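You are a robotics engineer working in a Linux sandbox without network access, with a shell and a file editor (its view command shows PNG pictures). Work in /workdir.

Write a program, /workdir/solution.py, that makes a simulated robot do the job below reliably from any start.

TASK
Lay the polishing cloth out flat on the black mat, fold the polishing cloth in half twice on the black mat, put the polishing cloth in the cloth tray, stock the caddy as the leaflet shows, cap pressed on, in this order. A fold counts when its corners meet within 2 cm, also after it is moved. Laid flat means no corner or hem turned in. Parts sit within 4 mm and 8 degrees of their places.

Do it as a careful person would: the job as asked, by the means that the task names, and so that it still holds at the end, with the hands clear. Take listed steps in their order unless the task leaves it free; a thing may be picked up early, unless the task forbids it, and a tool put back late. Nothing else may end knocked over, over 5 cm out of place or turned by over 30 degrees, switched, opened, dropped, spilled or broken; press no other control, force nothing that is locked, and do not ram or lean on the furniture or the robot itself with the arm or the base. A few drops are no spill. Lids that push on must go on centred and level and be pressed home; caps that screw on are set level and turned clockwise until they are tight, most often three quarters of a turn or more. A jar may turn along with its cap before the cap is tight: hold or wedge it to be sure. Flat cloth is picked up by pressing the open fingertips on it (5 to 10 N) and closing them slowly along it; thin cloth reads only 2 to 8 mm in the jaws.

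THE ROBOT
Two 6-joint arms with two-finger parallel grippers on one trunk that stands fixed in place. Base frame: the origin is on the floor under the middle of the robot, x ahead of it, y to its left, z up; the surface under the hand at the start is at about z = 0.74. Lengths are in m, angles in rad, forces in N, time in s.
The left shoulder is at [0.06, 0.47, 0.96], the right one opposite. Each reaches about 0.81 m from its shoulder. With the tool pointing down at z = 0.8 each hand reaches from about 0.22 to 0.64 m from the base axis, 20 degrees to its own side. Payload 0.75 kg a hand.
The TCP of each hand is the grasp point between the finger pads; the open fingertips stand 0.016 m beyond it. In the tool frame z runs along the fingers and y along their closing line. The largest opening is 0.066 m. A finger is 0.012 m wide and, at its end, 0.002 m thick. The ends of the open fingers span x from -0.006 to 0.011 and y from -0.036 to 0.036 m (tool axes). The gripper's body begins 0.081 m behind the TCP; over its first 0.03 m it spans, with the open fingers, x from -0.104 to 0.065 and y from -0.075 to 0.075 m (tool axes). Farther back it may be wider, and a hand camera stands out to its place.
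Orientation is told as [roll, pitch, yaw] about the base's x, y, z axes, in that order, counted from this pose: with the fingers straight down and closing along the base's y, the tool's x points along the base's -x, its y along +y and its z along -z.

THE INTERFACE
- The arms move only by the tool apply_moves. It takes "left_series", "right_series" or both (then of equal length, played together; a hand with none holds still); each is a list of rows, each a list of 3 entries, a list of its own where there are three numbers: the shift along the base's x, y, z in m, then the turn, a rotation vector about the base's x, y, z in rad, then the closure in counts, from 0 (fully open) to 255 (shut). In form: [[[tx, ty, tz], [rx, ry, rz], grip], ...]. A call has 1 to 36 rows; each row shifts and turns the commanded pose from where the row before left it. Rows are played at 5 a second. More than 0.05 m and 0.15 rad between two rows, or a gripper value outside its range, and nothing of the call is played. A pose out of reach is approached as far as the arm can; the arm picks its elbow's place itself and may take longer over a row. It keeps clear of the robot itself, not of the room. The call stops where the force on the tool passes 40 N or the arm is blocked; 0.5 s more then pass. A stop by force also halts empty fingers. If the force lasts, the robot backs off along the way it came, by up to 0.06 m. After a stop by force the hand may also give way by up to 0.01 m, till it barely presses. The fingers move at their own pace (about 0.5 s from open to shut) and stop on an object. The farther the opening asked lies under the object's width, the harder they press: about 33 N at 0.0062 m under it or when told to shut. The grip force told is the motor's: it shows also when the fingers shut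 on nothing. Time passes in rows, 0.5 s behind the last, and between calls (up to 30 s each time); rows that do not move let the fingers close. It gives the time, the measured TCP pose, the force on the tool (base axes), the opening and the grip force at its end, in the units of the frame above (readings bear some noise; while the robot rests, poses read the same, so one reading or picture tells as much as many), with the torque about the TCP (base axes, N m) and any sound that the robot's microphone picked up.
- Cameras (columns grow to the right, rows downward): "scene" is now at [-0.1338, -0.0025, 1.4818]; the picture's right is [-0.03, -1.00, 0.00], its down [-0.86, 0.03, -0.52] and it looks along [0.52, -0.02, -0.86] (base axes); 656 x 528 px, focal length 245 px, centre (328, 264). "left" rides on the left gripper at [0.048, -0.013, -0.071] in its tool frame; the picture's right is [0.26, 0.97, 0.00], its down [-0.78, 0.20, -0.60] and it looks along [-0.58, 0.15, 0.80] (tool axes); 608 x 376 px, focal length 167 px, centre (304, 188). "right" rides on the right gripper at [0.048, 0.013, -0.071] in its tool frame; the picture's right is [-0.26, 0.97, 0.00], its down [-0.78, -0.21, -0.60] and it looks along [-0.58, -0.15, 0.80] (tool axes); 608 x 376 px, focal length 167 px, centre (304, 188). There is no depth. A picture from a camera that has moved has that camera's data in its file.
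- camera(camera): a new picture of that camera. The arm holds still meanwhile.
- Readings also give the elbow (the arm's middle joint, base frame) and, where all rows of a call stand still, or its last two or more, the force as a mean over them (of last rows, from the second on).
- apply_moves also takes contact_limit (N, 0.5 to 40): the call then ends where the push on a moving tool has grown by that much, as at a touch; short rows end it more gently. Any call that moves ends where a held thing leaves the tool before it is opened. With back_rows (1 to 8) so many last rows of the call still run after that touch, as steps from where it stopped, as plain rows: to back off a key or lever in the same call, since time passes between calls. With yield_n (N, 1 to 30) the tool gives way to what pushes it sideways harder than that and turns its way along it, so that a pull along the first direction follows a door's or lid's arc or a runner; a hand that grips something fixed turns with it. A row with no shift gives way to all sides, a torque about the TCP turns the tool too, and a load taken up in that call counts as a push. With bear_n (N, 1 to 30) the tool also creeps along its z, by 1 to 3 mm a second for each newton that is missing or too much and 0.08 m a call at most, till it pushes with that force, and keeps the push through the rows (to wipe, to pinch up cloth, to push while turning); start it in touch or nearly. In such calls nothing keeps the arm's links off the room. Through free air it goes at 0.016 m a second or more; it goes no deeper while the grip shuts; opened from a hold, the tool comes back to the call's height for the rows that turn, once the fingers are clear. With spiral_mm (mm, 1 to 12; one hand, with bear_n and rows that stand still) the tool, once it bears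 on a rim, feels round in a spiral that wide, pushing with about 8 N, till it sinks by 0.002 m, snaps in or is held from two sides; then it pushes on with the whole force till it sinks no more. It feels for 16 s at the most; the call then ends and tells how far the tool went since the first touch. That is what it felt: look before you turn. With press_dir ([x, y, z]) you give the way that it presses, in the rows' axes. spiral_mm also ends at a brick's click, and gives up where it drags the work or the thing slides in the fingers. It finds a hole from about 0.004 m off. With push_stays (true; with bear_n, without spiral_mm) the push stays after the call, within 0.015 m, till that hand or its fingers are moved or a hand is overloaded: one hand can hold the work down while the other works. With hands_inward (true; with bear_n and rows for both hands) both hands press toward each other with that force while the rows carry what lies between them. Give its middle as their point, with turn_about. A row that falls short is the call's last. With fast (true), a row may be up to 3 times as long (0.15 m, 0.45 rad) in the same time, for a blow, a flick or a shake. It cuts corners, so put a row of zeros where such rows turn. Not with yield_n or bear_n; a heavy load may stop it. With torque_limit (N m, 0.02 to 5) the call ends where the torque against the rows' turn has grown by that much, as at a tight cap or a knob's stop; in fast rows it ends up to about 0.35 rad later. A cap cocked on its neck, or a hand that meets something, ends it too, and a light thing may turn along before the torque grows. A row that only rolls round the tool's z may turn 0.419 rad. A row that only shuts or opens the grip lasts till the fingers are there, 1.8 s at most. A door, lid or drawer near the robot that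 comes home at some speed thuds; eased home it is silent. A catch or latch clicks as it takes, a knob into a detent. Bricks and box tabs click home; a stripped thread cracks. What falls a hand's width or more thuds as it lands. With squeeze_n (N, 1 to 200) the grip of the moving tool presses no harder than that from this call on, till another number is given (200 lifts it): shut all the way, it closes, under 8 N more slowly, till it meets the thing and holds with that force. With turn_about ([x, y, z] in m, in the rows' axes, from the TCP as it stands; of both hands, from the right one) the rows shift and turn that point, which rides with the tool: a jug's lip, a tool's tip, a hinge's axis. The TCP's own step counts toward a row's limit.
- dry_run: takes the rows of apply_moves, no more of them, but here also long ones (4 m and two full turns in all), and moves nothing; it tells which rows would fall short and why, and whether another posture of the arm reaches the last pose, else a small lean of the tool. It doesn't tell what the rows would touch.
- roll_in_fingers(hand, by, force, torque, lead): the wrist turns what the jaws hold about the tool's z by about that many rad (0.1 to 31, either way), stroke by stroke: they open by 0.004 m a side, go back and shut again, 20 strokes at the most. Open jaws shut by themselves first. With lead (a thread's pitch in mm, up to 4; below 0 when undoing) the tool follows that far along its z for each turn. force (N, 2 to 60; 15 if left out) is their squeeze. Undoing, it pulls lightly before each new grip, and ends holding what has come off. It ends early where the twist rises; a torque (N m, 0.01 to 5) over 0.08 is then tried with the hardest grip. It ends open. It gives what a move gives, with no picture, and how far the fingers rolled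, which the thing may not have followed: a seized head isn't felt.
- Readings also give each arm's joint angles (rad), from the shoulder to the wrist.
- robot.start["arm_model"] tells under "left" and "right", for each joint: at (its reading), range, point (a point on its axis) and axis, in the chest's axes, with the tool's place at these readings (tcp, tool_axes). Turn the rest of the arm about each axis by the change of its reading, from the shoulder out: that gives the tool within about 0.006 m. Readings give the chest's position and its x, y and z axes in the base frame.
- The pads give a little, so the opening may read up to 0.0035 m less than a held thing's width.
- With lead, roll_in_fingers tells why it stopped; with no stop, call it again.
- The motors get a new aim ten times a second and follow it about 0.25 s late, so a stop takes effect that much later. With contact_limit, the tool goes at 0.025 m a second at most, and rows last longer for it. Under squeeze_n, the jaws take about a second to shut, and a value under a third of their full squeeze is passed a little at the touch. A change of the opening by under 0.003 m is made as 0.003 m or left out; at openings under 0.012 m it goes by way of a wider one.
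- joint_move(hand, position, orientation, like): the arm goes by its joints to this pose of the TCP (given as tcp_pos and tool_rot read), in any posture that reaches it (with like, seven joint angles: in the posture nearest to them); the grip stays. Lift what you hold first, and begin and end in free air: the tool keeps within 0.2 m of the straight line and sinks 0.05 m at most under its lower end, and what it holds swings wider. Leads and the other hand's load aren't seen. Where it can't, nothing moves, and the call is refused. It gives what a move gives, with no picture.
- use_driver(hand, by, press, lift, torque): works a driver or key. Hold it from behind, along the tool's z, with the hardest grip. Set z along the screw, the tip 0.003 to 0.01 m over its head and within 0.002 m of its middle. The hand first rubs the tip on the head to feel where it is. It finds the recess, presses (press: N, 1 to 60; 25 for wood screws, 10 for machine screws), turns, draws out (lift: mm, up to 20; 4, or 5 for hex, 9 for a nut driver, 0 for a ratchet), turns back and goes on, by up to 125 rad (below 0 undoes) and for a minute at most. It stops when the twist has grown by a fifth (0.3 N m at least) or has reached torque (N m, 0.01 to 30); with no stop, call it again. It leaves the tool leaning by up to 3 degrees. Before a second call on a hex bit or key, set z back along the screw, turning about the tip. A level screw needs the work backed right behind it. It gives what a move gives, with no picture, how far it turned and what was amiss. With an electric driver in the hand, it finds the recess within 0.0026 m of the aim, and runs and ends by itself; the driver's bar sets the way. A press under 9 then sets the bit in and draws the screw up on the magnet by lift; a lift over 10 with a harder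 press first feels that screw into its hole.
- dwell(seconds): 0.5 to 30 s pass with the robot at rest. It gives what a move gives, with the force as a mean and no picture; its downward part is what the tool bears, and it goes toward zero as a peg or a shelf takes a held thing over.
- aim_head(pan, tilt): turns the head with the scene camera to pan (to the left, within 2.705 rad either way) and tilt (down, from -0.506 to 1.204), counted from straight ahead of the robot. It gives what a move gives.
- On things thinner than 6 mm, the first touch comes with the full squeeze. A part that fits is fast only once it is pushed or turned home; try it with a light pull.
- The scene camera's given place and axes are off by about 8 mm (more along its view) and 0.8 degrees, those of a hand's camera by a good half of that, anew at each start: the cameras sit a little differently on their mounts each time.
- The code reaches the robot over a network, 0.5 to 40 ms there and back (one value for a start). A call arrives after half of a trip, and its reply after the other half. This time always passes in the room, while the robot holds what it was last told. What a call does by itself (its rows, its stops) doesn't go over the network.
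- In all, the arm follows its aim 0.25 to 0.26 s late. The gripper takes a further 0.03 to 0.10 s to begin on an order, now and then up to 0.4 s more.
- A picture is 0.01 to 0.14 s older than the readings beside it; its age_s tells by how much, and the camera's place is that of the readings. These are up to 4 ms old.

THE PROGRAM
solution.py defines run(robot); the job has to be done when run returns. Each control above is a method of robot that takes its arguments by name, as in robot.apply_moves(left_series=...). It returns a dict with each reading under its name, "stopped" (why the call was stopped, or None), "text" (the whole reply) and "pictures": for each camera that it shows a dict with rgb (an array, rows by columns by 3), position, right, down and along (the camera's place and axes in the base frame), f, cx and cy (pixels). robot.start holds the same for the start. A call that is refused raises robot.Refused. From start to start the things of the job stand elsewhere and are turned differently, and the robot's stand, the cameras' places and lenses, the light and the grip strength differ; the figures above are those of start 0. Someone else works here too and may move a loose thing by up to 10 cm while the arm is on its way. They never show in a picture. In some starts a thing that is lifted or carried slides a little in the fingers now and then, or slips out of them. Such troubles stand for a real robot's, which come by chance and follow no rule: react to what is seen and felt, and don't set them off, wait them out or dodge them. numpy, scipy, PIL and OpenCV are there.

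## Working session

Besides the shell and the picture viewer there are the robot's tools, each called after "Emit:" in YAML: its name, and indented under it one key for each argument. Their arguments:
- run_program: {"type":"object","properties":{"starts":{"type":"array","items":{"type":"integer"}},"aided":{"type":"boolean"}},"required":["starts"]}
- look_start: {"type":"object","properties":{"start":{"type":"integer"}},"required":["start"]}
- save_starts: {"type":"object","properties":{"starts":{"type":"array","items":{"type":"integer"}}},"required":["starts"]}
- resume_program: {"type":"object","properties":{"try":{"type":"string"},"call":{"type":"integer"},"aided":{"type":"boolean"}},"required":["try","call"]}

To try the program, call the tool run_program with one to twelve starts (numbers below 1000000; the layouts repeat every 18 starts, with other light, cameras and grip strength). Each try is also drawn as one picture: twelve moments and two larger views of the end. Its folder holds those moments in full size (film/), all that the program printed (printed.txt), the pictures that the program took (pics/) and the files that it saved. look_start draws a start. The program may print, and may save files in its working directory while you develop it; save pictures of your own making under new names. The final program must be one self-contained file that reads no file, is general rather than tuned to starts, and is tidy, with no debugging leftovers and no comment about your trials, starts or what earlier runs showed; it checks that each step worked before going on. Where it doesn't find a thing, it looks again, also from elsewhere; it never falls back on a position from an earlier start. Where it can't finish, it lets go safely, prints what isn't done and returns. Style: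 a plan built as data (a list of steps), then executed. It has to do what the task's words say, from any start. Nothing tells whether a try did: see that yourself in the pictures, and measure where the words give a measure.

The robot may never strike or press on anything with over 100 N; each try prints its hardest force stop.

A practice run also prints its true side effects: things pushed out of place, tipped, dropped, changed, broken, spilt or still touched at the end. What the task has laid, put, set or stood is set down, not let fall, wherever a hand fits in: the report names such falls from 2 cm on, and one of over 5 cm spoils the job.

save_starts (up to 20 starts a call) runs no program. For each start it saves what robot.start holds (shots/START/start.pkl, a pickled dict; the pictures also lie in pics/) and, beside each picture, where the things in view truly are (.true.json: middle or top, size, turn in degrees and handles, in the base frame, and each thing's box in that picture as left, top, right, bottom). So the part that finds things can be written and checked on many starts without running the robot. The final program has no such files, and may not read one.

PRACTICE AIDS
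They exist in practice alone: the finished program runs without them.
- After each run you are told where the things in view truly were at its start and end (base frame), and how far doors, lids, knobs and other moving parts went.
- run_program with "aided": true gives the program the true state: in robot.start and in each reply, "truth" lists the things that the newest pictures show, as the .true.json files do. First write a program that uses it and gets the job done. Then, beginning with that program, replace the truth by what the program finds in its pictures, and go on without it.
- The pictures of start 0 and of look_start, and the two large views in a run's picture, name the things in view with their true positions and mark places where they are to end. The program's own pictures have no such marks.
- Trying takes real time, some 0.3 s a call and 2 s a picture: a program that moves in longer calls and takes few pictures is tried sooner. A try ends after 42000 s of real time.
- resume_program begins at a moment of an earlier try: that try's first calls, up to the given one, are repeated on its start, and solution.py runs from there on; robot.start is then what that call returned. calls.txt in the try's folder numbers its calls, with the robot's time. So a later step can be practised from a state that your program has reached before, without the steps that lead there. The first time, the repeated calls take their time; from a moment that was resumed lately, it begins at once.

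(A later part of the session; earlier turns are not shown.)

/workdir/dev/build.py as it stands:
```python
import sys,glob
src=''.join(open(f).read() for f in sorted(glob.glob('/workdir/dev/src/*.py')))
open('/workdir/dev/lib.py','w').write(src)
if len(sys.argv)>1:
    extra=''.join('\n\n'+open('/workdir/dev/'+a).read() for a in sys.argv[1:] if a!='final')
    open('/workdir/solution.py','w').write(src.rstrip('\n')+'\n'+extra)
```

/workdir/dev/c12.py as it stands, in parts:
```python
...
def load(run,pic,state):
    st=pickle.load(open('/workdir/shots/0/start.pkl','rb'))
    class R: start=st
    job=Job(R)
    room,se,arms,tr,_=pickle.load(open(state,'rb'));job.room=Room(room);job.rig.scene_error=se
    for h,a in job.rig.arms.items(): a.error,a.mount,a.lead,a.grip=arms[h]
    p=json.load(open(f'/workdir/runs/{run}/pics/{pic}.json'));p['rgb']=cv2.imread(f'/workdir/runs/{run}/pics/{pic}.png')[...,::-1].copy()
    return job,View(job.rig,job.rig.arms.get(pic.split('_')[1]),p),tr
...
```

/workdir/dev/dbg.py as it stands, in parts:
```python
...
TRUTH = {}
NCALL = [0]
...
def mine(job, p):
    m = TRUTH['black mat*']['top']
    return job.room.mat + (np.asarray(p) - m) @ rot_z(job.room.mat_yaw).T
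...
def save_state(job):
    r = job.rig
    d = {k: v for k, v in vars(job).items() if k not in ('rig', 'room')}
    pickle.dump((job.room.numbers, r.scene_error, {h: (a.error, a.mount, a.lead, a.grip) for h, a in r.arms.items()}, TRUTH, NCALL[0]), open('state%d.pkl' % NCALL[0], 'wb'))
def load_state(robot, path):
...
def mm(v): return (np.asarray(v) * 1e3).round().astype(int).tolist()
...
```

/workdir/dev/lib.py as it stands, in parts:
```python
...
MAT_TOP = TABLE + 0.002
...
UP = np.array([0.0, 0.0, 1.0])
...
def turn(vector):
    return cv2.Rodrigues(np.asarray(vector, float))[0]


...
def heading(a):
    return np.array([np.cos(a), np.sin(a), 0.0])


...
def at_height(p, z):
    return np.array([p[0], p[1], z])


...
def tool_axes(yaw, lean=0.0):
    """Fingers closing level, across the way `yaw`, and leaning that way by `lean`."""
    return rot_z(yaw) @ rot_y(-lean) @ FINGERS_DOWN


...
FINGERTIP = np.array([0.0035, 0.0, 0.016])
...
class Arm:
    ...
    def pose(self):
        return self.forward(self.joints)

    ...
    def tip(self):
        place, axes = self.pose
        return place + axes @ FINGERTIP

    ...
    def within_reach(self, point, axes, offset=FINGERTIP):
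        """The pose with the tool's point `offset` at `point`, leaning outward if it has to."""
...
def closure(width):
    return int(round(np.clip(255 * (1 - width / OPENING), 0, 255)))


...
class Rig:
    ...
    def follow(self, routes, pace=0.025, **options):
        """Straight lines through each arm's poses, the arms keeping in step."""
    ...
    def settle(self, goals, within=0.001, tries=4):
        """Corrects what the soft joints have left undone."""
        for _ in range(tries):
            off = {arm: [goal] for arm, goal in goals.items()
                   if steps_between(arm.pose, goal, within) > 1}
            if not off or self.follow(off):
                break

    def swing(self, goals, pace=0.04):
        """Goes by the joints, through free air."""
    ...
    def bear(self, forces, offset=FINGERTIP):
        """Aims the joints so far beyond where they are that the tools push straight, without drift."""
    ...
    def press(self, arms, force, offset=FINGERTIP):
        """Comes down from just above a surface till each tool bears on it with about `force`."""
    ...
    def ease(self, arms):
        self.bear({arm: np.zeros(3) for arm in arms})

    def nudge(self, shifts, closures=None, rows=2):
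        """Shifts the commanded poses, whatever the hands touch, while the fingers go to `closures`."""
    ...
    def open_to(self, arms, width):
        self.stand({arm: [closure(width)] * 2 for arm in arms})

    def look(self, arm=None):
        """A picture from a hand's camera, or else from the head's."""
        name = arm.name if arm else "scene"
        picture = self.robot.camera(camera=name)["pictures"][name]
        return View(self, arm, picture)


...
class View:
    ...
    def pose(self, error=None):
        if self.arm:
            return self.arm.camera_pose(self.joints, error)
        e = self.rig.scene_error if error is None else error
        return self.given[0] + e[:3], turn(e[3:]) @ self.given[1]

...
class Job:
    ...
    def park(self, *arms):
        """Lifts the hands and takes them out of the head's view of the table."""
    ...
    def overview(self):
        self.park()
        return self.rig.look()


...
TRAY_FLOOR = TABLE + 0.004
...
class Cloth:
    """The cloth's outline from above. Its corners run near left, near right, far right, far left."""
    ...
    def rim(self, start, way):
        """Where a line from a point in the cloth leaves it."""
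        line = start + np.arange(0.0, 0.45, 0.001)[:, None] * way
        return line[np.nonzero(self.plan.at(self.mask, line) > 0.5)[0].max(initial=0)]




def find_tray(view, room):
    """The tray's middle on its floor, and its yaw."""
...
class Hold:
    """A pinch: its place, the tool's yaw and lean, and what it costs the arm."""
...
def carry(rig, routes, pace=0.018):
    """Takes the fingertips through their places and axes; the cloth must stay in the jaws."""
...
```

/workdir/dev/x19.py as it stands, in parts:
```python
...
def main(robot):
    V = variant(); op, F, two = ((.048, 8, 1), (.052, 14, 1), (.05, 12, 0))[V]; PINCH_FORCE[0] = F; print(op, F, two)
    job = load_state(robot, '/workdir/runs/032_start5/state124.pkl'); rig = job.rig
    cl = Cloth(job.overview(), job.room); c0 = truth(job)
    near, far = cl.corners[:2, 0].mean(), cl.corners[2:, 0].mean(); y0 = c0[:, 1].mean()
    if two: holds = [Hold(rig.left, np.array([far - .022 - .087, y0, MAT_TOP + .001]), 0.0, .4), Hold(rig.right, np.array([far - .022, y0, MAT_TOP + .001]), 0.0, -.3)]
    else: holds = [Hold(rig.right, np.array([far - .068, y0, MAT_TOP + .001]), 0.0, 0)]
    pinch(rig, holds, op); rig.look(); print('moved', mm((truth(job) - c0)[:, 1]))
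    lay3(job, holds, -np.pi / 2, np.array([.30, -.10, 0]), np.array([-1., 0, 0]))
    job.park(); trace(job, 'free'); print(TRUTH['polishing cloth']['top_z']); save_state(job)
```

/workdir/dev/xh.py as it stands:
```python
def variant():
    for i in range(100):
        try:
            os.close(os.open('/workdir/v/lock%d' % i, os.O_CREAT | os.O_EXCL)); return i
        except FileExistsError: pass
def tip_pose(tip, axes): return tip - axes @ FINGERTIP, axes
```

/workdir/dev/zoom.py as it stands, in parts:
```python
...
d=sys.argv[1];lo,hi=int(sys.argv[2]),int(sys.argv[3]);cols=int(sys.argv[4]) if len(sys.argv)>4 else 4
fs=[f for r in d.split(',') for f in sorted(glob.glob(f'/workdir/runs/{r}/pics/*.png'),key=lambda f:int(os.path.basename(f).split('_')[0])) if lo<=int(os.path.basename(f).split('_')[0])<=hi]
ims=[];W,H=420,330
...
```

```bash
cd /workdir; python3 - <<'E'
import cv2,numpy as np,glob,json
fs=sorted(glob.glob('runs/036_start5/pics/*.png'),key=lambda f:int(f.split('/')[-1].split('_')[0]))[-10:]
ims=[]
for f in fs:
    im=cv2.imread(f)
    if 'left' in f: continue
    if 'scene' in f:
        j=json.load(open(f[:-3]+'json'));s=j['f']/245
        c=np.array([0.42,-0.09,0.8])-j['position'];z=c@j['along'];u=int(328+j['f']*(c@j['right'])/z);v=int(264+j['f']*(c@j['down'])/z)
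        w,h=int(76*s),int(57*s);im=im[v-h:v+h,u-w:u+w]
    else: im=np.ascontiguousarray(im[::-1,::-1][:,54:554])
    im=cv2.resize(im,(460,345),interpolation=cv2.INTER_CUBIC);cv2.putText(im,f.split('/')[-1][:5],(4,16),0,0.5,(0,0,255),2);ims.append(im)
cv2.imwrite('v/a.png',np.vstack([np.hstack(ims[:4]),np.hstack(ims[4:8])]))
E
```

```text
(no output)
```

View /workdir/v/a.png

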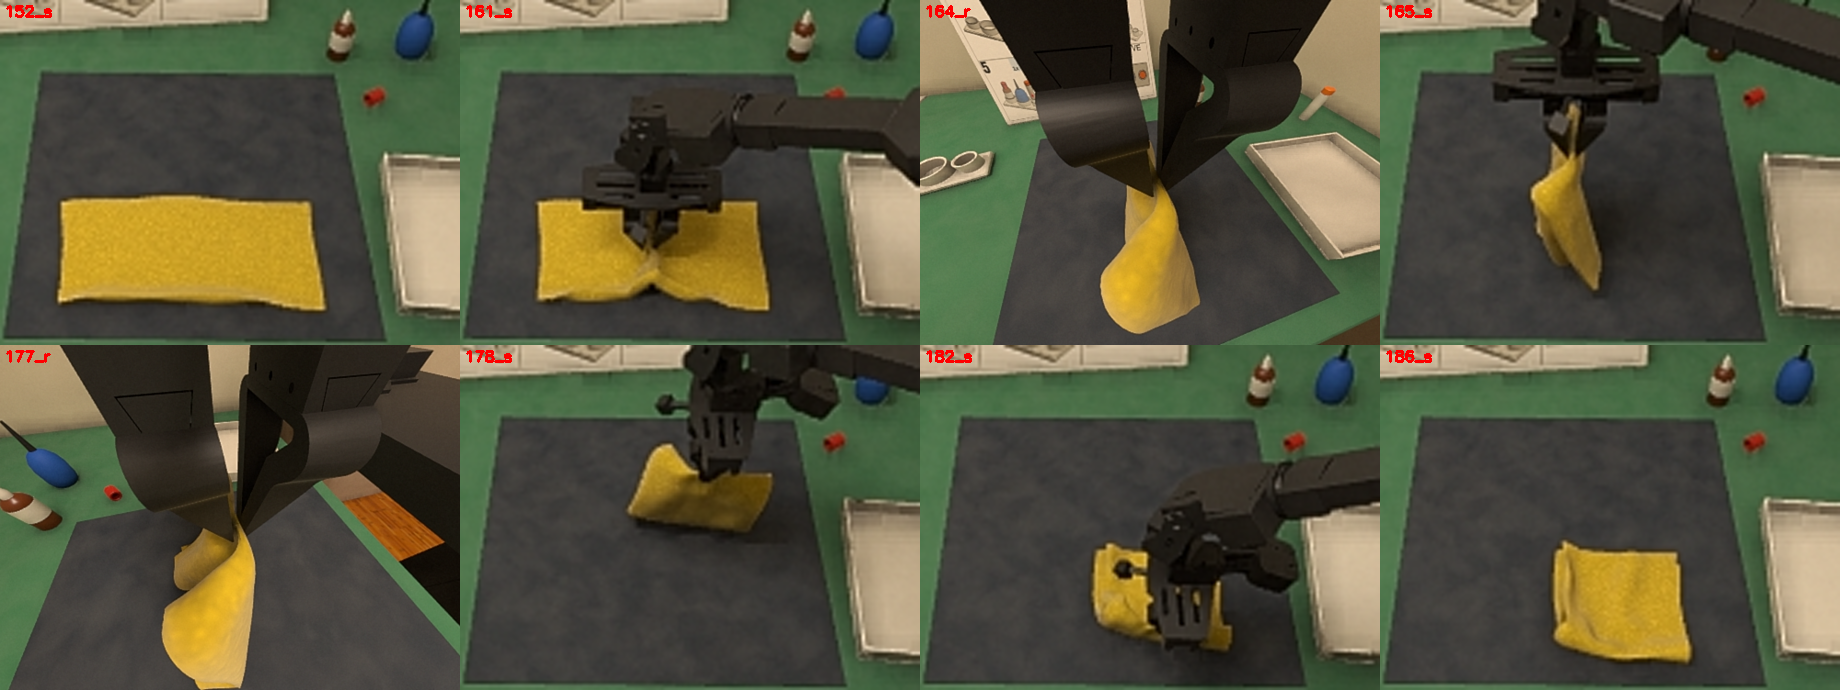

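```bash
cd /workdir; sed -i 's/0.0, .4), Hold/0.0, .58), Hold/; s/0.0, -.3)\]/0.0, -.12)]/' dev/x19.py; python3 dev/build.py dbg.py xh.py x19.py; rm -f v/lock*
cat > dev/mix.py <<'E'
# mix.py RUN[,RUN] n [cols] [skip]: the last n pictures (scene cropped to mat+tray), skipping names containing `skip`
import sys,cv2,numpy as np,glob,json
cols=int(sys.argv[3]) if len(sys.argv)>3 else 4; skip=sys.argv[4].split(',') if len(sys.argv)>4 else []
fs=[f for r in sys.argv[1].split(',') for f in sorted([f for f in glob.glob(f'/workdir/runs/{r}/pics/*.png') if not any(s in f for s in skip)],key=lambda f:int(f.split('/')[-1].split('_')[0]))[-int(sys.argv[2]):]]
ims=[];W=min(460,1840//cols);H=W*3//4
for f in fs:
    im=cv2.imread(f)
    if 'scene' in f:
        j=json.load(open(f[:-3]+'json'));s=j['f']/245
        c=np.array([0.40,-0.19,0.78])-j['position'];z=c@j['along'];u=int(328+j['f']*(c@j['right'])/z);v=int(264+j['f']*(c@j['down'])/z)
        w,h=int(100*s),int(75*s);im=im[v-h:v+h,u-w:u+w]
    else: im=np.ascontiguousarray(im[::-1,::-1][:,54:554])
    im=cv2.resize(im,(W,H),interpolation=cv2.INTER_CUBIC);cv2.putText(im,f.split('/')[3][:3]+'/'+f.split('/')[3][9:]+':'+f.split('/')[-1][:5],(4,16),0,0.5,(0,0,255),2);ims.append(im)
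while len(ims)%cols: ims.append(ims[0]*0)
cv2.imwrite('/workdir/v/a.png',np.vstack([np.hstack(ims[i:i+cols]) for i in range(0,len(ims),cols)]))
E
```

```text
(no output)
```

Emit:
resume_program:
  try: "032_start5"
  call: 124
  aided: true

```text
start 5: the program ran to its end; ended at 221 s after 38 calls; force stops 0; side effects: none; picture: runs/037_start5/film.png
truly, at the start (base frame, m): polishing cloth middle [0.409, 0.319, 0.741], its own corners [[0.254, 0.477, 0.741], [0.251, 0.175, 0.741], [0.555, 0.167, 0.742], [0.558, 0.467, 0.741]], 100% lying open; black mat top [0.455, -0.05, 0.742], turned -90.0 degrees; cloth tray top [0.38, -0.397, 0.744], turned -94.0 degrees; cleaning caddy middle [0.594, 0.324, 0.756], turned 98.0 degrees; dropper bottle middle [0.705, -0.269, 0.78], turned 14.0 degrees; dust blower middle [0.714, -0.375, 0.797], turned 174.0 degrees; swab tube middle [0.567, -0.531, 0.78], turned 108.0 degrees; dropper cap middle [0.612, -0.306, 0.75], turned 33.0 degrees; cloth tray middle [0.38, -0.397, 0.752], turned -94.0 degrees
truly, at the end (base frame, m): polishing cloth middle [0.359, -0.08, 0.75], its own corners [[0.468, -0.109, 0.743], [0.459, -0.093, 0.743], [0.412, -0.163, 0.743], [0.435, -0.155, 0.743]], 30% lying open; black mat top [0.455, -0.05, 0.742], turned -90.0 degrees; cloth tray top [0.38, -0.397, 0.744], turned -94.0 degrees; cleaning caddy middle [0.594, 0.324, 0.756], turned 98.0 degrees; dropper bottle middle [0.705, -0.269, 0.78], turned 14.0 degrees; dust blower middle [0.714, -0.375, 0.797], turned 174.0 degrees; swab tube middle [0.567, -0.531, 0.78], turned 108.0 degrees; dropper cap middle [0.612, -0.306, 0.75], turned 33.0 degrees; cloth tray middle [0.38, -0.397, 0.752], turned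 -94.0 degrees
0.048 8 1
   [call 135 stopped: stopped in row 6 (left hand): the held thing left the tool; the commanded pose is now the measured one]
  pinch l w3.2 r w2.2
moved [-17, 20, 36, -19]
  span 0.086
hang [[-29, 25, -16], [-19, -13, -16], [44, -15, 23], [4, 4, 9]] worst 92
140 [[26, 20, 0], [17, 32, 0], [-43, -35, 0], [0, -18, 0]] worst 91
0 [[24, 22, 0], [15, 38, 0], [-30, -34, 0], [-9, -26, 0]] worst 85
free [[24, 21, 0], [15, 37, 0], [-31, -33, 0], [-8, -25, 0]] worst 84
0.776
```

Emit:
resume_program:
  try: "032_start5"
  call: 124
  aided: true

```text
start 5: the program ran to its end; ended at 230 s after 37 calls; force stops 0; side effects: none; picture: runs/038_start5/film.png
truly, at the start (base frame, m): polishing cloth middle [0.409, 0.319, 0.741], its own corners [[0.254, 0.477, 0.741], [0.251, 0.175, 0.741], [0.555, 0.167, 0.742], [0.558, 0.467, 0.741]], 100% lying open; black mat top [0.455, -0.05, 0.742], turned -90.0 degrees; cloth tray top [0.38, -0.397, 0.744], turned -94.0 degrees; cleaning caddy middle [0.594, 0.324, 0.756], turned 98.0 degrees; dropper bottle middle [0.705, -0.269, 0.78], turned 14.0 degrees; dust blower middle [0.714, -0.375, 0.797], turned 174.0 degrees; swab tube middle [0.567, -0.531, 0.78], turned 108.0 degrees; dropper cap middle [0.612, -0.306, 0.75], turned 33.0 degrees; cloth tray middle [0.38, -0.397, 0.752], turned -94.0 degrees
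truly, at the end (base frame, m): polishing cloth middle [0.35, -0.096, 0.751], its own corners [[0.429, -0.174, 0.748], [0.419, -0.155, 0.743], [0.408, -0.175, 0.743], [0.428, -0.166, 0.752]], 27% lying open; black mat top [0.455, -0.05, 0.742], turned -90.0 degrees; cloth tray top [0.38, -0.397, 0.744], turned -94.0 degrees; cleaning caddy middle [0.594, 0.324, 0.756], turned 98.0 degrees; dropper bottle middle [0.705, -0.269, 0.78], turned 14.0 degrees; dust blower middle [0.714, -0.375, 0.797], turned 174.0 degrees; swab tube middle [0.567, -0.531, 0.78], turned 108.0 degrees; dropper cap middle [0.612, -0.306, 0.75], turned 33.0 degrees; cloth tray middle [0.38, -0.397, 0.752], turned -94.0 degrees
0.052 14 1
  pinch l w3.0 r w3.6
moved [-19, 19, 37, -19]
  span 0.087
hang [[-4, 17, -9], [-3, -17, -6], [17, -17, 13], [-11, 16, 0]] worst 46
140 [[23, 5, -1], [-26, -2, -1], [-22, -15, 0], [24, 12, 0]] worst 53
0 [[8, -5, 3], [-3, 12, -4], [-12, -9, -5], [6, 2, 6]] worst 23
free [[8, -6, 2], [-2, 12, -3], [-13, -8, -3], [7, 2, 6]] worst 24
0.769
```

```bash
cd /workdir; python3 dev/mix.py 037_start5,038_start5 9 6
```

```text
(no output)
```

View /workdir/v/a.png

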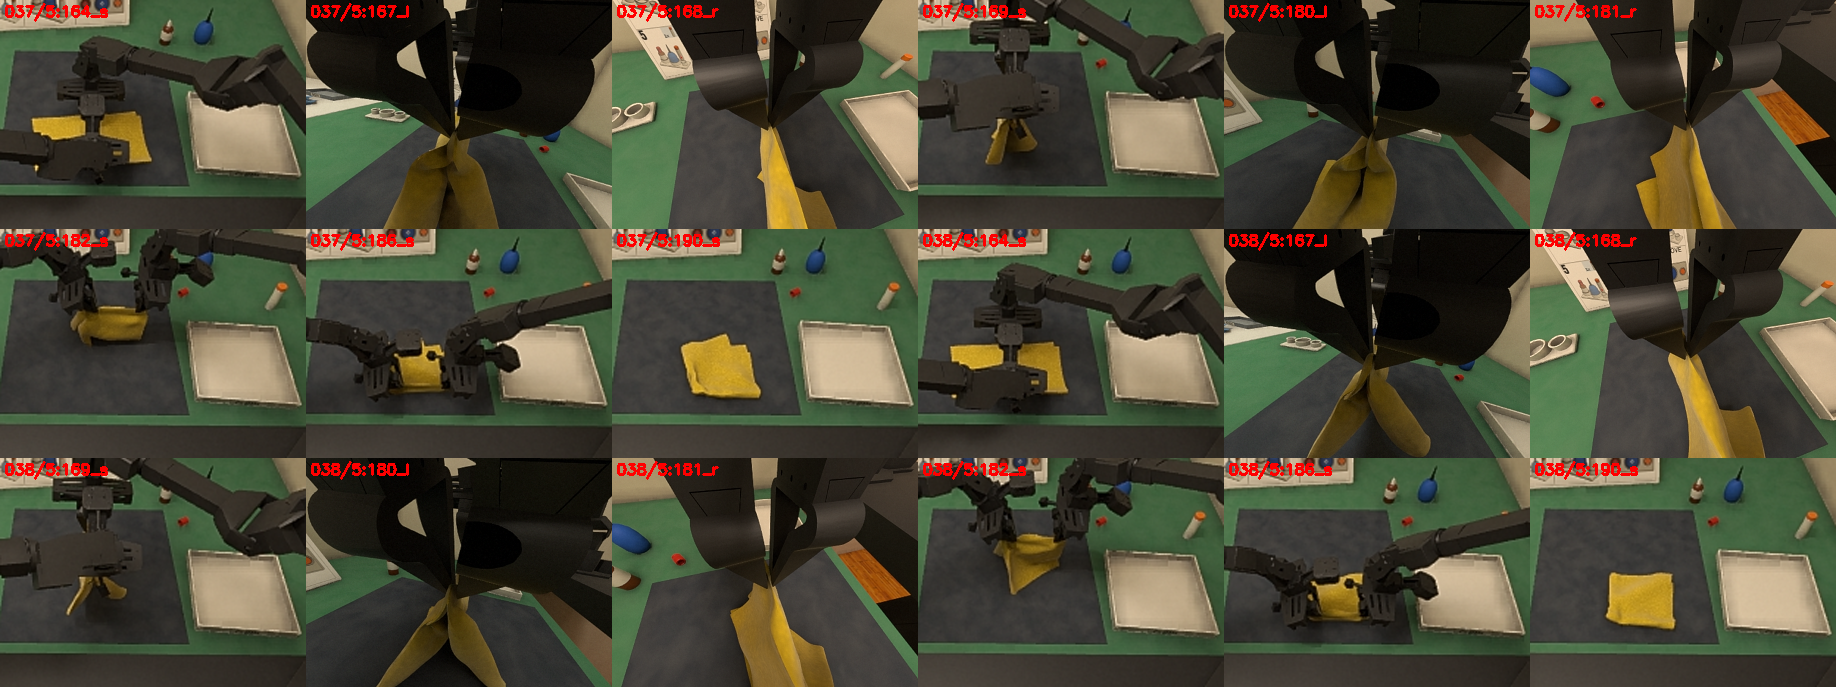

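```bash
cd /workdir
cat > dev/x20.py <<'E'
def report(job, cl, on_mat): pass
def truth(job): return mine(job, TRUTH['polishing cloth']['own_corners'])
def trace(job, tag, way=np.array([-1., 0, 0])):
    job.rig.look(); c = truth(job)[[3, 0, 1, 2]]; d = c - c.mean(0)
    print(tag, 'len', mm(d @ -way), 'lat', mm(d @ np.cross(UP, way)), 'worst', mm(max(np.linalg.norm(a - b) for a in c for b in c)))
def pinch2(job, hold, opening, force, mid):
    rig = job.rig; arm = hold.arm
    arm.grip = closure(opening)
    rig.swing({arm: arm.within_reach(hold.point + 0.06 * UP, hold.pose()[1])})
    low = {arm: hold.pose(0.008)}
    rig.follow({arm: [low[arm]]}, .018); rig.settle(low, .001, 3)
    rig.press(low, force)
    rig.nudge({arm: 0 * UP}, closure(mid), rows=5); rig.look(arm)
    rig.bear({arm: -2.0 * UP}); f = arm.force[2]
    rig.nudge({arm: 0 * UP}, 255, rows=3); rig.ease(low); rig.look(arm)
    print('f%.0f w%.1f' % (f, arm.width * 1e3))
A = ((260, 150), (200, 132), (140, 112), (90, 85), (40, 48), (0, 16))
B = ((280, 145), (180, 125), (120, 105), (0, 16))
C = ((260, 150), (200, 125), (150, 95), (110, 60), (70, 30), (0, 16))
D = ((160, 150), (130, 125), (0, 16))
def main(robot):
    V = variant()
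    job = load_state(robot, '/workdir/runs/032_start5/state124.pkl'); rig = job.rig; R = rig.right
    cl = Cloth(job.overview(), job.room); c0 = truth(job)
    near, far = cl.corners[:2, 0].mean(), cl.corners[2:, 0].mean(); y0 = c0[:, 1].mean()
    inset = (.068, .05)[V]
    hold = Hold(R, np.array([far - inset, y0, MAT_TOP + .001]), 0.0, 0)
    pinch2(job, hold, .048, 12, .022); rig.look(); print('moved', mm((truth(job) - c0)[:, 1]))
    ax = tool_axes(-np.pi / 2); top = MAT_TOP + .18
    carry(rig, {R: [(at_height(hold.point, top), tool_axes(0))]})
    for name, prof, sg, pace in (('A', A, -1, .015), ('A', A, 1, .015), ('B', B, -1, .015), ('C', C, -1, .015), ('D', D, -1, .015), ('A fast', A, -1, .045), ('A', A, -1, .015)):
        way = np.array([sg, 0., 0]); end = np.array([.30 if sg < 0 else .57, -.12, 0])
        carry(rig, {R: [(at_height(end - prof[0][0] / 1e3 * way, top), ax)]}, .025)
        rig.follow({R: [R.within_reach(at_height(end - b / 1e3 * way, MAT_TOP + z / 1e3), ax) for b, z in prof]}, pace)
        trace(job, f'{name} {sg} w{R.width * 1e3:.1f}', way)
        last = R.tip
        if name == 'A' and sg < 0 and prof is A and pace < .02 and NCALL[0] > 165: break
        carry(rig, {R: [(at_height(R.tip - .06 * way, top), ax)]}, .025)
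    rig.open_to([R], .03); job.park(); trace(job, 'free'); save_state(job)
E
python3 dev/build.py dbg.py xh.py x20.py; rm -f v/lock*
```

```text
(no output)
```

Emit:
resume_program:
  try: "032_start5"
  call: 124
  aided: true

```text
start 5: the program ran to its end; ended at 262 s after 45 calls; force stops 0; side effects: none; picture: runs/039_start5/film.png
truly, at the start (base frame, m): polishing cloth middle [0.409, 0.319, 0.741], its own corners [[0.254, 0.477, 0.741], [0.251, 0.175, 0.741], [0.555, 0.167, 0.742], [0.558, 0.467, 0.741]], 100% lying open; black mat top [0.455, -0.05, 0.742], turned -90.0 degrees; cloth tray top [0.38, -0.397, 0.744], turned -94.0 degrees; cleaning caddy middle [0.594, 0.324, 0.756], turned 98.0 degrees; dropper bottle middle [0.705, -0.269, 0.78], turned 14.0 degrees; dust blower middle [0.714, -0.375, 0.797], turned 174.0 degrees; swab tube middle [0.567, -0.531, 0.78], turned 108.0 degrees; dropper cap middle [0.612, -0.306, 0.75], turned 33.0 degrees; cloth tray middle [0.38, -0.397, 0.752], turned -94.0 degrees
truly, at the end (base frame, m): polishing cloth middle [0.332, -0.094, 0.758], its own corners [[0.477, -0.042, 0.748], [0.259, -0.156, 0.743], [0.387, -0.139, 0.743], [0.369, -0.197, 0.743]], 31% lying open; black mat top [0.455, -0.05, 0.742], turned -90.0 degrees; cloth tray top [0.38, -0.397, 0.744], turned -94.0 degrees; cleaning caddy middle [0.594, 0.324, 0.756], turned 98.0 degrees; dropper bottle middle [0.705, -0.269, 0.78], turned 14.0 degrees; dust blower middle [0.714, -0.375, 0.797], turned 174.0 degrees; swab tube middle [0.567, -0.531, 0.78], turned 108.0 degrees; dropper cap middle [0.612, -0.306, 0.75], turned 33.0 degrees; cloth tray middle [0.38, -0.397, 0.752], turned -94.0 degrees
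f3 w2.0
moved [-13, -1, 31, -14]
A -1 w2.0 len [-3, 86, -81, -2] lat [57, -132, 49, 26] worst 247
A 1 w2.0 len [-13, -58, 82, -10] lat [-38, 109, -41, -29] worst 204
B -1 w2.0 len [2, 73, -73, -1] lat [46, -129, 59, 24] worst 238
C -1 w2.0 len [3, 51, -59, 5] lat [38, -139, 78, 24] worst 244
D -1 w2.0 len [6, 38, -50, 6] lat [49, -130, 68, 13] worst 217
A fast -1 w2.0 len [-11, 71, -51, -10] lat [46, -132, 73, 13] worst 239
A -1 w2.0 len [-11, 73, -57, -5] lat [46, -139, 68, 25] worst 245
free len [-4, 104, -114, 14] lat [64, -92, 23, 5] worst 246
```

Emit:
resume_program:
  try: "032_start5"
  call: 124
  aided: true

```text
start 5: the program ran to its end; ended at 263 s after 45 calls; force stops 0; side effects: none; picture: runs/040_start5/film.png
truly, at the start (base frame, m): polishing cloth middle [0.409, 0.319, 0.741], its own corners [[0.254, 0.477, 0.741], [0.251, 0.175, 0.741], [0.555, 0.167, 0.742], [0.558, 0.467, 0.741]], 100% lying open; black mat top [0.455, -0.05, 0.742], turned -90.0 degrees; cloth tray top [0.38, -0.397, 0.744], turned -94.0 degrees; cleaning caddy middle [0.594, 0.324, 0.756], turned 98.0 degrees; dropper bottle middle [0.705, -0.269, 0.78], turned 14.0 degrees; dust blower middle [0.714, -0.375, 0.797], turned 174.0 degrees; swab tube middle [0.567, -0.531, 0.78], turned 108.0 degrees; dropper cap middle [0.612, -0.306, 0.75], turned 33.0 degrees; cloth tray middle [0.38, -0.397, 0.752], turned -94.0 degrees
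truly, at the end (base frame, m): polishing cloth middle [0.347, -0.119, 0.764], its own corners [[0.44, -0.028, 0.743], [0.262, -0.199, 0.743], [0.399, -0.145, 0.743], [0.392, -0.187, 0.743]], 25% lying open; black mat top [0.455, -0.05, 0.742], turned -90.0 degrees; cloth tray top [0.38, -0.397, 0.744], turned -94.0 degrees; cleaning caddy middle [0.594, 0.324, 0.756], turned 98.0 degrees; dropper bottle middle [0.705, -0.269, 0.78], turned 14.0 degrees; dust blower middle [0.714, -0.375, 0.797], turned 174.0 degrees; swab tube middle [0.567, -0.531, 0.78], turned 108.0 degrees; dropper cap middle [0.612, -0.306, 0.75], turned 33.0 degrees; cloth tray middle [0.38, -0.397, 0.752], turned -94.0 degrees
f1 w2.0
moved [-13, -4, 32, -20]
A -1 w2.0 len [-3, 45, -41, -1] lat [45, -125, 65, 16] worst 208
A 1 w2.0 len [-23, -45, 67, 0] lat [-42, 122, -73, -7] worst 225
B -1 w2.0 len [-5, 81, -71, -5] lat [25, -96, 68, 3] worst 223
C -1 w2.0 len [13, 24, -48, 11] lat [26, -136, 91, 20] worst 239
D -1 w2.0 len [25, 10, -54, 20] lat [37, -148, 87, 23] worst 243
A fast -1 w2.0 len [10, 29, -49, 10] lat [36, -134, 84, 15] worst 232
A -1 w2.0 len [10, 34, -54, 10] lat [36, -131, 80, 15] worst 229
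free len [19, 66, -111, 26] lat [47, -112, 60, 5] worst 247
```

```bash
cd /workdir; python3 dev/mix.py 039_start5,040_start5 11 6
```

```text
(no output)
```

View /workdir/v/a.png

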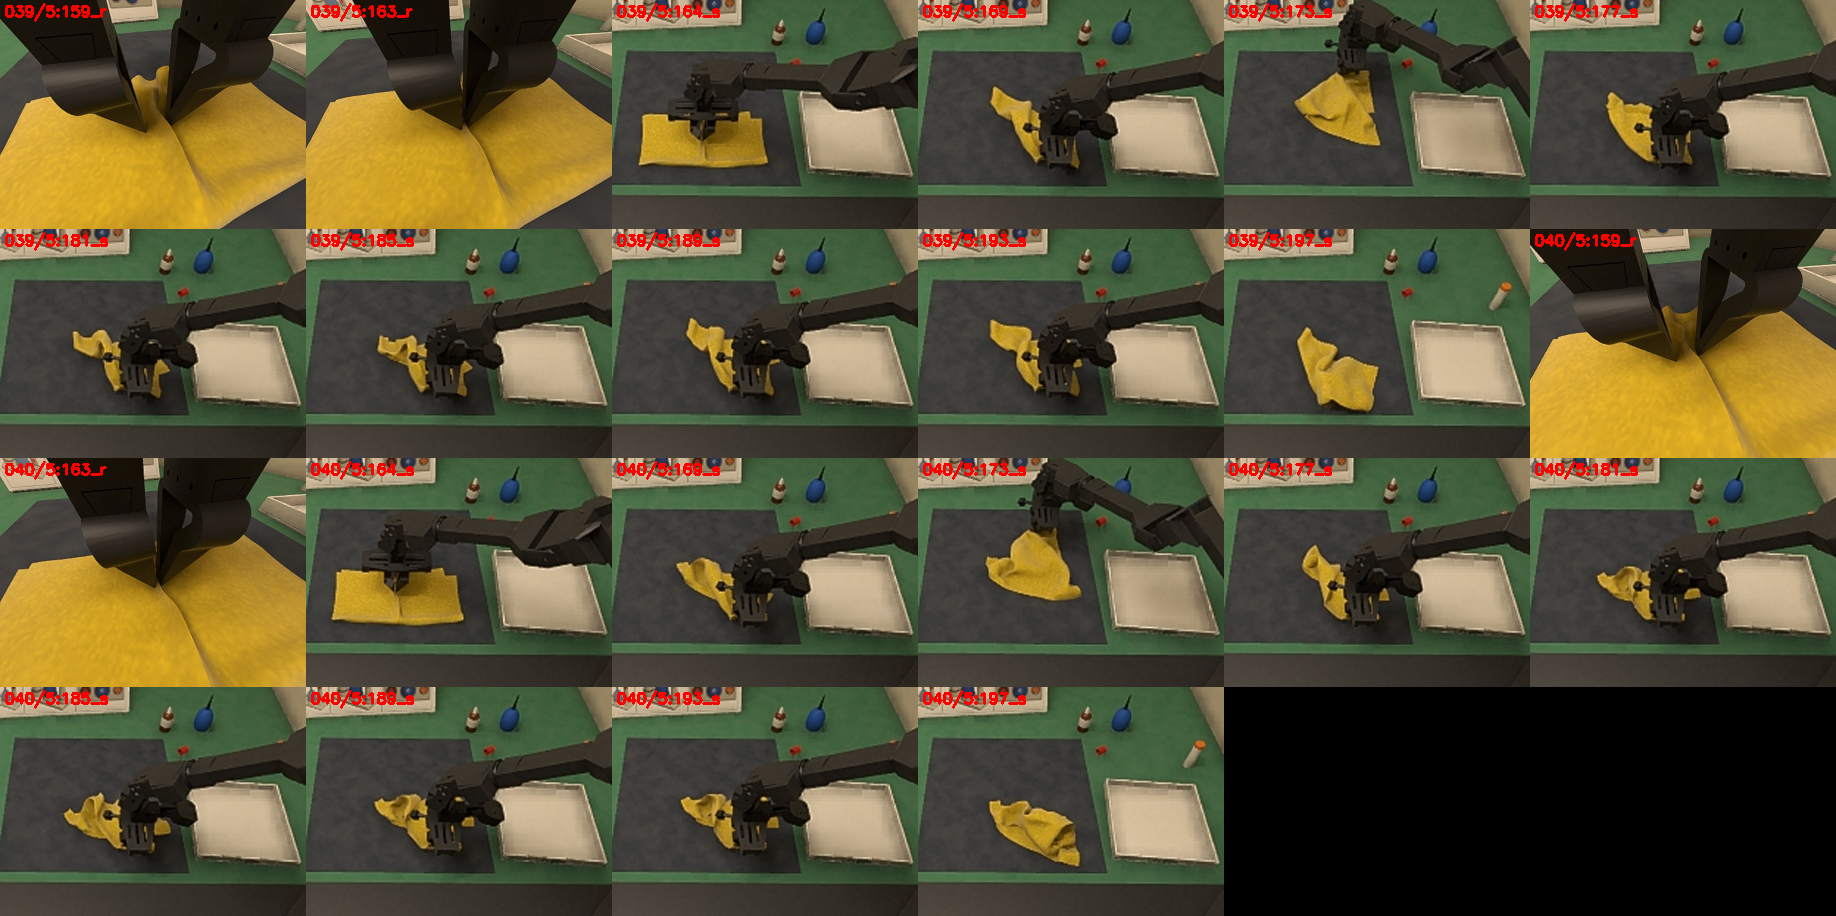

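```bash
cd /workdir
ls runs/036_start5/*.pkl; cat > dev/x21.py <<'E'
def report(job, cl, on_mat): pass
def truth(job): return mine(job, TRUTH['polishing cloth']['own_corners'])
def trace(job, tag, way=np.array([-1., 0, 0])):
    job.rig.look(); c = truth(job)[[3, 0, 1, 2]]; d = c - c.mean(0)
    print(tag, 'len', mm(d @ -way), 'lat', mm(d @ np.cross(UP, way)), 'worst', mm(max(np.linalg.norm(a - b) for a in c for b in c)))
def wedge(job, arm, nose, out, yaw, inner, outer, force, thick):
    rig = job.rig; opening = inner + outer
    axes = turn(np.cross(UP, out) * np.arcsin(thick * .6 / opening)) @ tool_axes(yaw)
    p = at_height(nose + (outer - inner) / 2 * out, MAT_TOP + thick * .7)
    pose = lambda z: (p + z * UP - axes @ FINGERTIP, axes)
    arm.grip = closure(opening)
    rig.swing({arm: pose(.06)})
    low = {arm: pose(.007)}
    rig.follow({arm: [low[arm]]}, .018); rig.settle(low, .001, 3)
    rig.press(low, force); rig.look(arm)
    rig.nudge({arm: 0 * UP}, 255, rows=7); rig.ease(low); rig.look(arm)
    print('off', mm(arm.tip - p), 'w%.1f' % (arm.width * 1e3))
A = ((260, 150), (200, 132), (140, 112), (90, 85), (40, 48), (0, 16))
B = ((280, 145), (180, 125), (120, 105), (0, 16))
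C = ((260, 150), (200, 125), (150, 95), (110, 60), (70, 30), (0, 16))
D = ((160, 150), (130, 125), (0, 16))
def main(robot):
    job = load_state(robot, '/workdir/runs/036_start5/state158.pkl'); rig = job.rig; R = rig.right
    view = job.overview(); cl = Cloth(view, job.room); c0 = truth(job); trace(job, 'before')
    out = np.array([-1., 0, 0]); nose = cl.rim(cl.middle, out); print(mm(nose), mm(cl.corners[:, :2]))
    wedge(job, R, nose + [.003, 0, 0], out, -np.pi / 2, .034, .012, 8, .0046); trace(job, 'picked')
    ax = tool_axes(-np.pi / 2); top = MAT_TOP + .18
    carry(rig, {R: [(at_height(R.tip + [.06, 0, 0], top), ax)]}); trace(job, 'hang'); print(mm(truth(job)[[3, 0, 1, 2], 2] - R.tip[2]))
    for name, prof, sg, pace in (('A', A, -1, .015), ('A', A, 1, .015), ('B', B, -1, .015), ('C', C, -1, .015), ('D', D, -1, .015), ('A fast', A, -1, .045)):
        way = np.array([sg, 0., 0]); end = np.array([.30 if sg < 0 else .57, -.12, 0])
        carry(rig, {R: [(at_height(end - prof[0][0] / 1e3 * way, top), ax)]}, .025)
        rig.follow({R: [R.within_reach(at_height(end - b / 1e3 * way, MAT_TOP + z / 1e3), ax) for b, z in prof]}, pace)
        trace(job, f'{name} {sg} w{R.width * 1e3:.1f}', way)
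        carry(rig, {R: [(at_height(R.tip - .06 * way, top), ax)]}, .025)
    tray, yaw = find_tray(view, job.room); way = heading(yaw + np.pi); ax = tool_axes(yaw - np.pi / 2); end = tray + .078 * way
    carry(rig, {R: [(at_height(end - .165 * way, top + .02), ax)] + [(at_height(end - b / 1e3 * way, TRAY_FLOOR + z / 1e3), ax) for b, z in ((165, 150), (130, 125), (0, 20))]}, .015)
    trace(job, 'tray', way); rig.open_to([R], .024); job.park(); trace(job, 'free', way); save_state(job)
E
python3 dev/build.py dbg.py xh.py x21.py; rm -f v/lock*
```

```text
runs/036_start5/state158.pkl
```

Emit:
resume_program:
  try: "036_start5"
  call: 158
  aided: true

```text
start 5: the program ran to its end; ended at 303 s after 47 calls; force stops 0; side effects: none; picture: runs/041_start5/film.png
truly, at the start (base frame, m): polishing cloth middle [0.409, 0.319, 0.741], its own corners [[0.254, 0.477, 0.741], [0.251, 0.175, 0.741], [0.555, 0.167, 0.742], [0.558, 0.467, 0.741]], 100% lying open; black mat top [0.455, -0.05, 0.742], turned -90.0 degrees; cloth tray top [0.38, -0.397, 0.744], turned -94.0 degrees; cleaning caddy middle [0.594, 0.324, 0.756], turned 98.0 degrees; dropper bottle middle [0.705, -0.269, 0.78], turned 14.0 degrees; dust blower middle [0.714, -0.375, 0.797], turned 174.0 degrees; swab tube middle [0.567, -0.531, 0.78], turned 108.0 degrees; dropper cap middle [0.612, -0.306, 0.75], turned 33.0 degrees; cloth tray middle [0.38, -0.397, 0.752], turned -94.0 degrees
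truly, at the end (base frame, m): polishing cloth middle [0.348, -0.385, 0.752], its own corners [[0.419, -0.465, 0.745], [0.413, -0.459, 0.745], [0.41, -0.45, 0.745], [0.404, -0.464, 0.749]], 26% lying open; black mat top [0.455, -0.05, 0.742], turned -90.0 degrees; cloth tray top [0.38, -0.397, 0.744], turned -94.0 degrees; cleaning caddy middle [0.594, 0.324, 0.756], turned 98.0 degrees; dropper bottle middle [0.705, -0.269, 0.78], turned 14.0 degrees; dust blower middle [0.714, -0.375, 0.797], turned 174.0 degrees; swab tube middle [0.567, -0.531, 0.78], turned 108.0 degrees; dropper cap middle [0.612, -0.306, 0.75], turned 33.0 degrees; cloth tray middle [0.38, -0.397, 0.752], turned -94.0 degrees
before len [2, 8, -1, -9] lat [-3, 1, -1, 3] worst 17
[276, -102, 743] [[296, -31], [279, -178], [423, -175], [436, -35]]
off [-2, -2, 3] w6.0
picked len [-1, 5, 2, -5] lat [2, -2, -3, 3] worst 11
hang len [13, 0, 2, -14] lat [1, -3, 1, 2] worst 33
[-116, -141, -134, -135]
A -1 w3.4 len [-10, 12, 1, -2] lat [1, -4, 1, 1] worst 23
A 1 w3.5 len [-28, 11, 5, 13] lat [-6, 3, 1, 3] worst 41
B -1 w3.4 len [-9, 10, 0, -1] lat [1, 1, 0, -1] worst 19
C -1 w3.4 len [-8, 11, 2, -5] lat [1, -1, 0, 0] worst 20
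D -1 w3.4 len [-7, 9, 2, -5] lat [4, 3, -1, -6] worst 17
A fast -1 w3.4 len [-6, 11, 2, -6] lat [0, -1, 1, 1] worst 17
tray len [-8, 7, 2, -2] lat [5, 5, -1, -9] worst 17
free len [-7, 8, 1, -2] lat [5, 5, -1, -9] worst 17
```

```bash
cd /workdir; python3 dev/mix.py 041_start5 12 6
```

```text
(no output)
```

View /workdir/v/a.png

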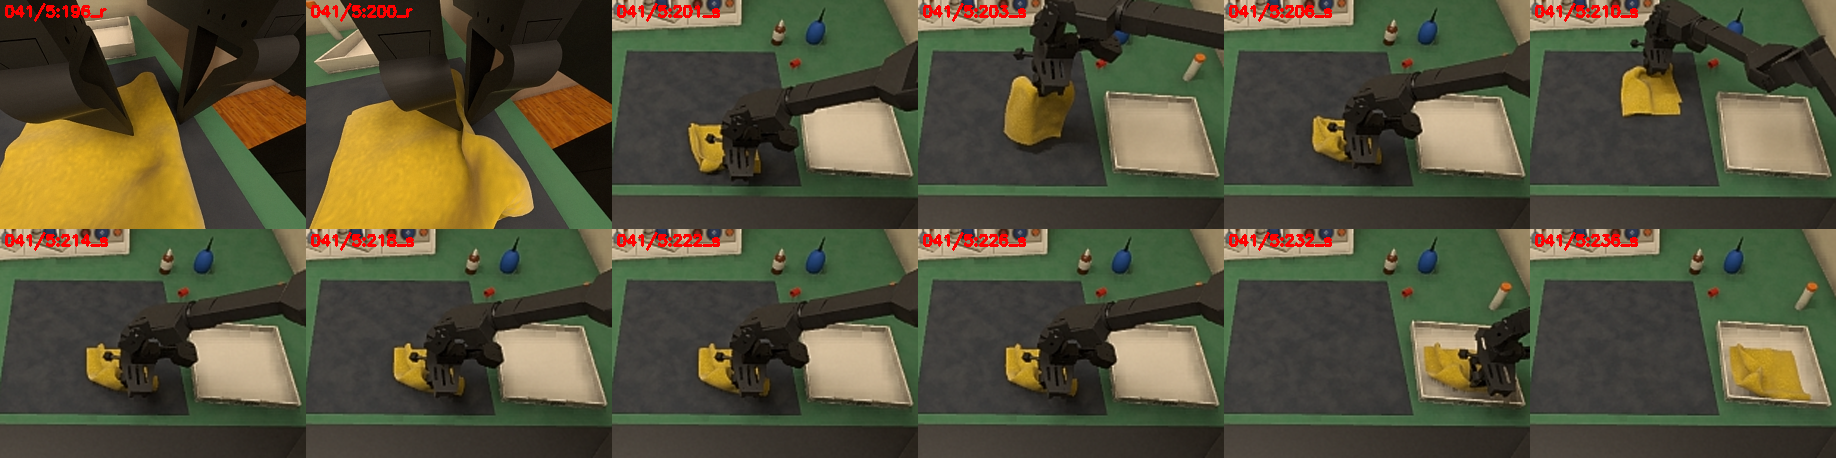

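```bash
cd /workdir
cat > dev/x22.py <<'E'
def report(job, cl, on_mat): pass
def truth(job): return mine(job, TRUTH['polishing cloth']['own_corners'])
def trace(job, tag, way=np.array([0., -1, 0])):
    job.rig.look(); c = truth(job)[[3, 0, 1, 2]]; d = c - c.mean(0)
    print(tag, 'len', mm(d @ -way), 'lat', mm(d @ np.cross(UP, way)), 'z', mm(d[:, 2]), 'worst', mm(max(np.linalg.norm(a - b) for a in c for b in c)))
def pinch2(job, hold, opening, force, c0, last=255):
    rig = job.rig; arm = hold.arm
    arm.grip = closure(opening)
    rig.swing({arm: arm.within_reach(hold.point + 0.04 * UP, hold.pose()[1])})
    low = {arm: hold.pose(0.008)}
    rig.follow({arm: [low[arm]]}, .018); rig.settle(low, .001, 3)
    rig.press(low, force)
    rig.nudge({arm: 0 * UP}, last, rows=7); rig.ease(low); rig.look(arm); rig.look()
    print('w%.1f' % (arm.width * 1e3), 'moved top', mm((truth(job) - c0)[[3, 2], 1]), 'low', mm((truth(job) - c0)[[0, 1], 1]))
A = ((240, 150), (190, 132), (135, 112), (88, 85), (40, 48), (0, 18))
def main(robot):
    V = variant()
    job = load_state(robot, '/workdir/runs/032_start5/state124.pkl'); rig = job.rig; R = rig.right
    cl = Cloth(job.overview(), job.room); c0 = truth(job)
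    near, far = cl.corners[:2, 0].mean(), cl.corners[2:, 0].mean(); y0 = c0[:, 1].mean()
    first, op1, op2 = ((.012, .046, .04), (.022, .052, .046))[V]
    pinch2(job, Hold(R, np.array([near + first, y0, MAT_TOP + .001]), 0.0, 0), op1, 10, c0)
    rig.nudge({R: .012 * UP}); rig.open_to([R], .025); rig.nudge({R: .03 * UP}); rig.open_to([R], .066); rig.look(R)
    hold = Hold(R, np.array([far - .068, y0, MAT_TOP + .001]), 0.0, 0)
    pinch2(job, hold, op2, 10, c0)
    ax = tool_axes(0); top = MAT_TOP + .175; way = np.array([0., -1, 0]); end = np.array([.37, -.19, 0])
    carry(rig, {R: [(at_height(hold.point, top), ax)]}); trace(job, 'hang')
    carry(rig, {R: [(at_height(end - A[0][0] / 1e3 * way, top), ax)]}, .025)
    rig.follow({R: [R.within_reach(at_height(end - b / 1e3 * way, MAT_TOP + z / 1e3), ax) for b, z in A]}, .015)
    rig.open_to([R], .03); job.park(); trace(job, 'free'); save_state(job)
E
python3 dev/build.py dbg.py xh.py x22.py; rm -f v/lock*
```

```text
(no output)
```

Emit:
resume_program:
  try: "032_start5"
  call: 124
  aided: true

```text
start 5: the program ran to its end; ended at 221 s after 35 calls; force stops 0; side effects: none; picture: runs/042_start5/film.png
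truly, at the start (base frame, m): polishing cloth middle [0.409, 0.319, 0.741], its own corners [[0.254, 0.477, 0.741], [0.251, 0.175, 0.741], [0.555, 0.167, 0.742], [0.558, 0.467, 0.741]], 100% lying open; black mat top [0.455, -0.05, 0.742], turned -90.0 degrees; cloth tray top [0.38, -0.397, 0.744], turned -94.0 degrees; cleaning caddy middle [0.594, 0.324, 0.756], turned 98.0 degrees; dropper bottle middle [0.705, -0.269, 0.78], turned 14.0 degrees; dust blower middle [0.714, -0.375, 0.797], turned 174.0 degrees; swab tube middle [0.567, -0.531, 0.78], turned 108.0 degrees; dropper cap middle [0.612, -0.306, 0.75], turned 33.0 degrees; cloth tray middle [0.38, -0.397, 0.752], turned -94.0 degrees
truly, at the end (base frame, m): polishing cloth middle [0.366, -0.135, 0.752], its own corners [[0.467, -0.077, 0.743], [0.453, -0.089, 0.743], [0.462, -0.107, 0.743], [0.385, -0.068, 0.758]], 27% lying open; black mat top [0.455, -0.05, 0.742], turned -90.0 degrees; cloth tray top [0.38, -0.397, 0.744], turned -94.0 degrees; cleaning caddy middle [0.594, 0.324, 0.756], turned 98.0 degrees; dropper bottle middle [0.705, -0.269, 0.78], turned 14.0 degrees; dust blower middle [0.714, -0.375, 0.797], turned 174.0 degrees; swab tube middle [0.567, -0.531, 0.78], turned 108.0 degrees; dropper cap middle [0.612, -0.306, 0.75], turned 33.0 degrees; cloth tray middle [0.38, -0.397, 0.752], turned -94.0 degrees
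w2.0 moved top [1, 4] low [2, 2]
w2.1 moved top [-30, 24] low [-21, 22]
hang len [28, 26, -26, -29] lat [-28, 0, 14, 14] z [3, -6, 1, 3] worst 71
free len [17, 8, -4, -22] lat [-57, 25, 11, 20] z [11, -4, -4, -4] worst 88
```

Emit:
resume_program:
  try: "032_start5"
  call: 124
  aided: true

```text
start 5: the program ran to its end; ended at 229 s after 33 calls; force stops 0; side effects: none; picture: runs/043_start5/film.png
truly, at the start (base frame, m): polishing cloth middle [0.409, 0.319, 0.741], its own corners [[0.254, 0.477, 0.741], [0.251, 0.175, 0.741], [0.555, 0.167, 0.742], [0.558, 0.467, 0.741]], 100% lying open; black mat top [0.455, -0.05, 0.742], turned -90.0 degrees; cloth tray top [0.38, -0.397, 0.744], turned -94.0 degrees; cleaning caddy middle [0.594, 0.324, 0.756], turned 98.0 degrees; dropper bottle middle [0.705, -0.269, 0.78], turned 14.0 degrees; dust blower middle [0.714, -0.375, 0.797], turned 174.0 degrees; swab tube middle [0.567, -0.531, 0.78], turned 108.0 degrees; dropper cap middle [0.612, -0.306, 0.75], turned 33.0 degrees; cloth tray middle [0.38, -0.397, 0.752], turned -94.0 degrees
truly, at the end (base frame, m): polishing cloth middle [0.361, -0.107, 0.751], its own corners [[0.325, 0.042, 0.743], [0.344, -0.095, 0.743], [0.472, -0.103, 0.743], [0.446, -0.089, 0.744]], 37% lying open; black mat top [0.455, -0.05, 0.742], turned -90.0 degrees; cloth tray top [0.38, -0.397, 0.744], turned -94.0 degrees; cleaning caddy middle [0.594, 0.324, 0.756], turned 98.0 degrees; dropper bottle middle [0.705, -0.269, 0.78], turned 14.0 degrees; dust blower middle [0.714, -0.375, 0.797], turned 174.0 degrees; swab tube middle [0.567, -0.531, 0.78], turned 108.0 degrees; dropper cap middle [0.612, -0.306, 0.75], turned 33.0 degrees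; cloth tray middle [0.38, -0.397, 0.752], turned -94.0 degrees
w4.2 moved top [-6, 6] low [-5, 5]
w7.9 moved top [-20, 22] low [-17, 16]
hang len [11, 87, -127, 29] lat [19, -55, -12, 48] z [18, -22, -22, 27] worst 218
free len [-28, 103, -34, -41] lat [49, -72, -53, 75] z [1, 0, 0, 0] worst 206
```

```bash
cd /workdir; python3 dev/mix.py 042_start5,043_start5 7 5
```

```text
(no output)
```

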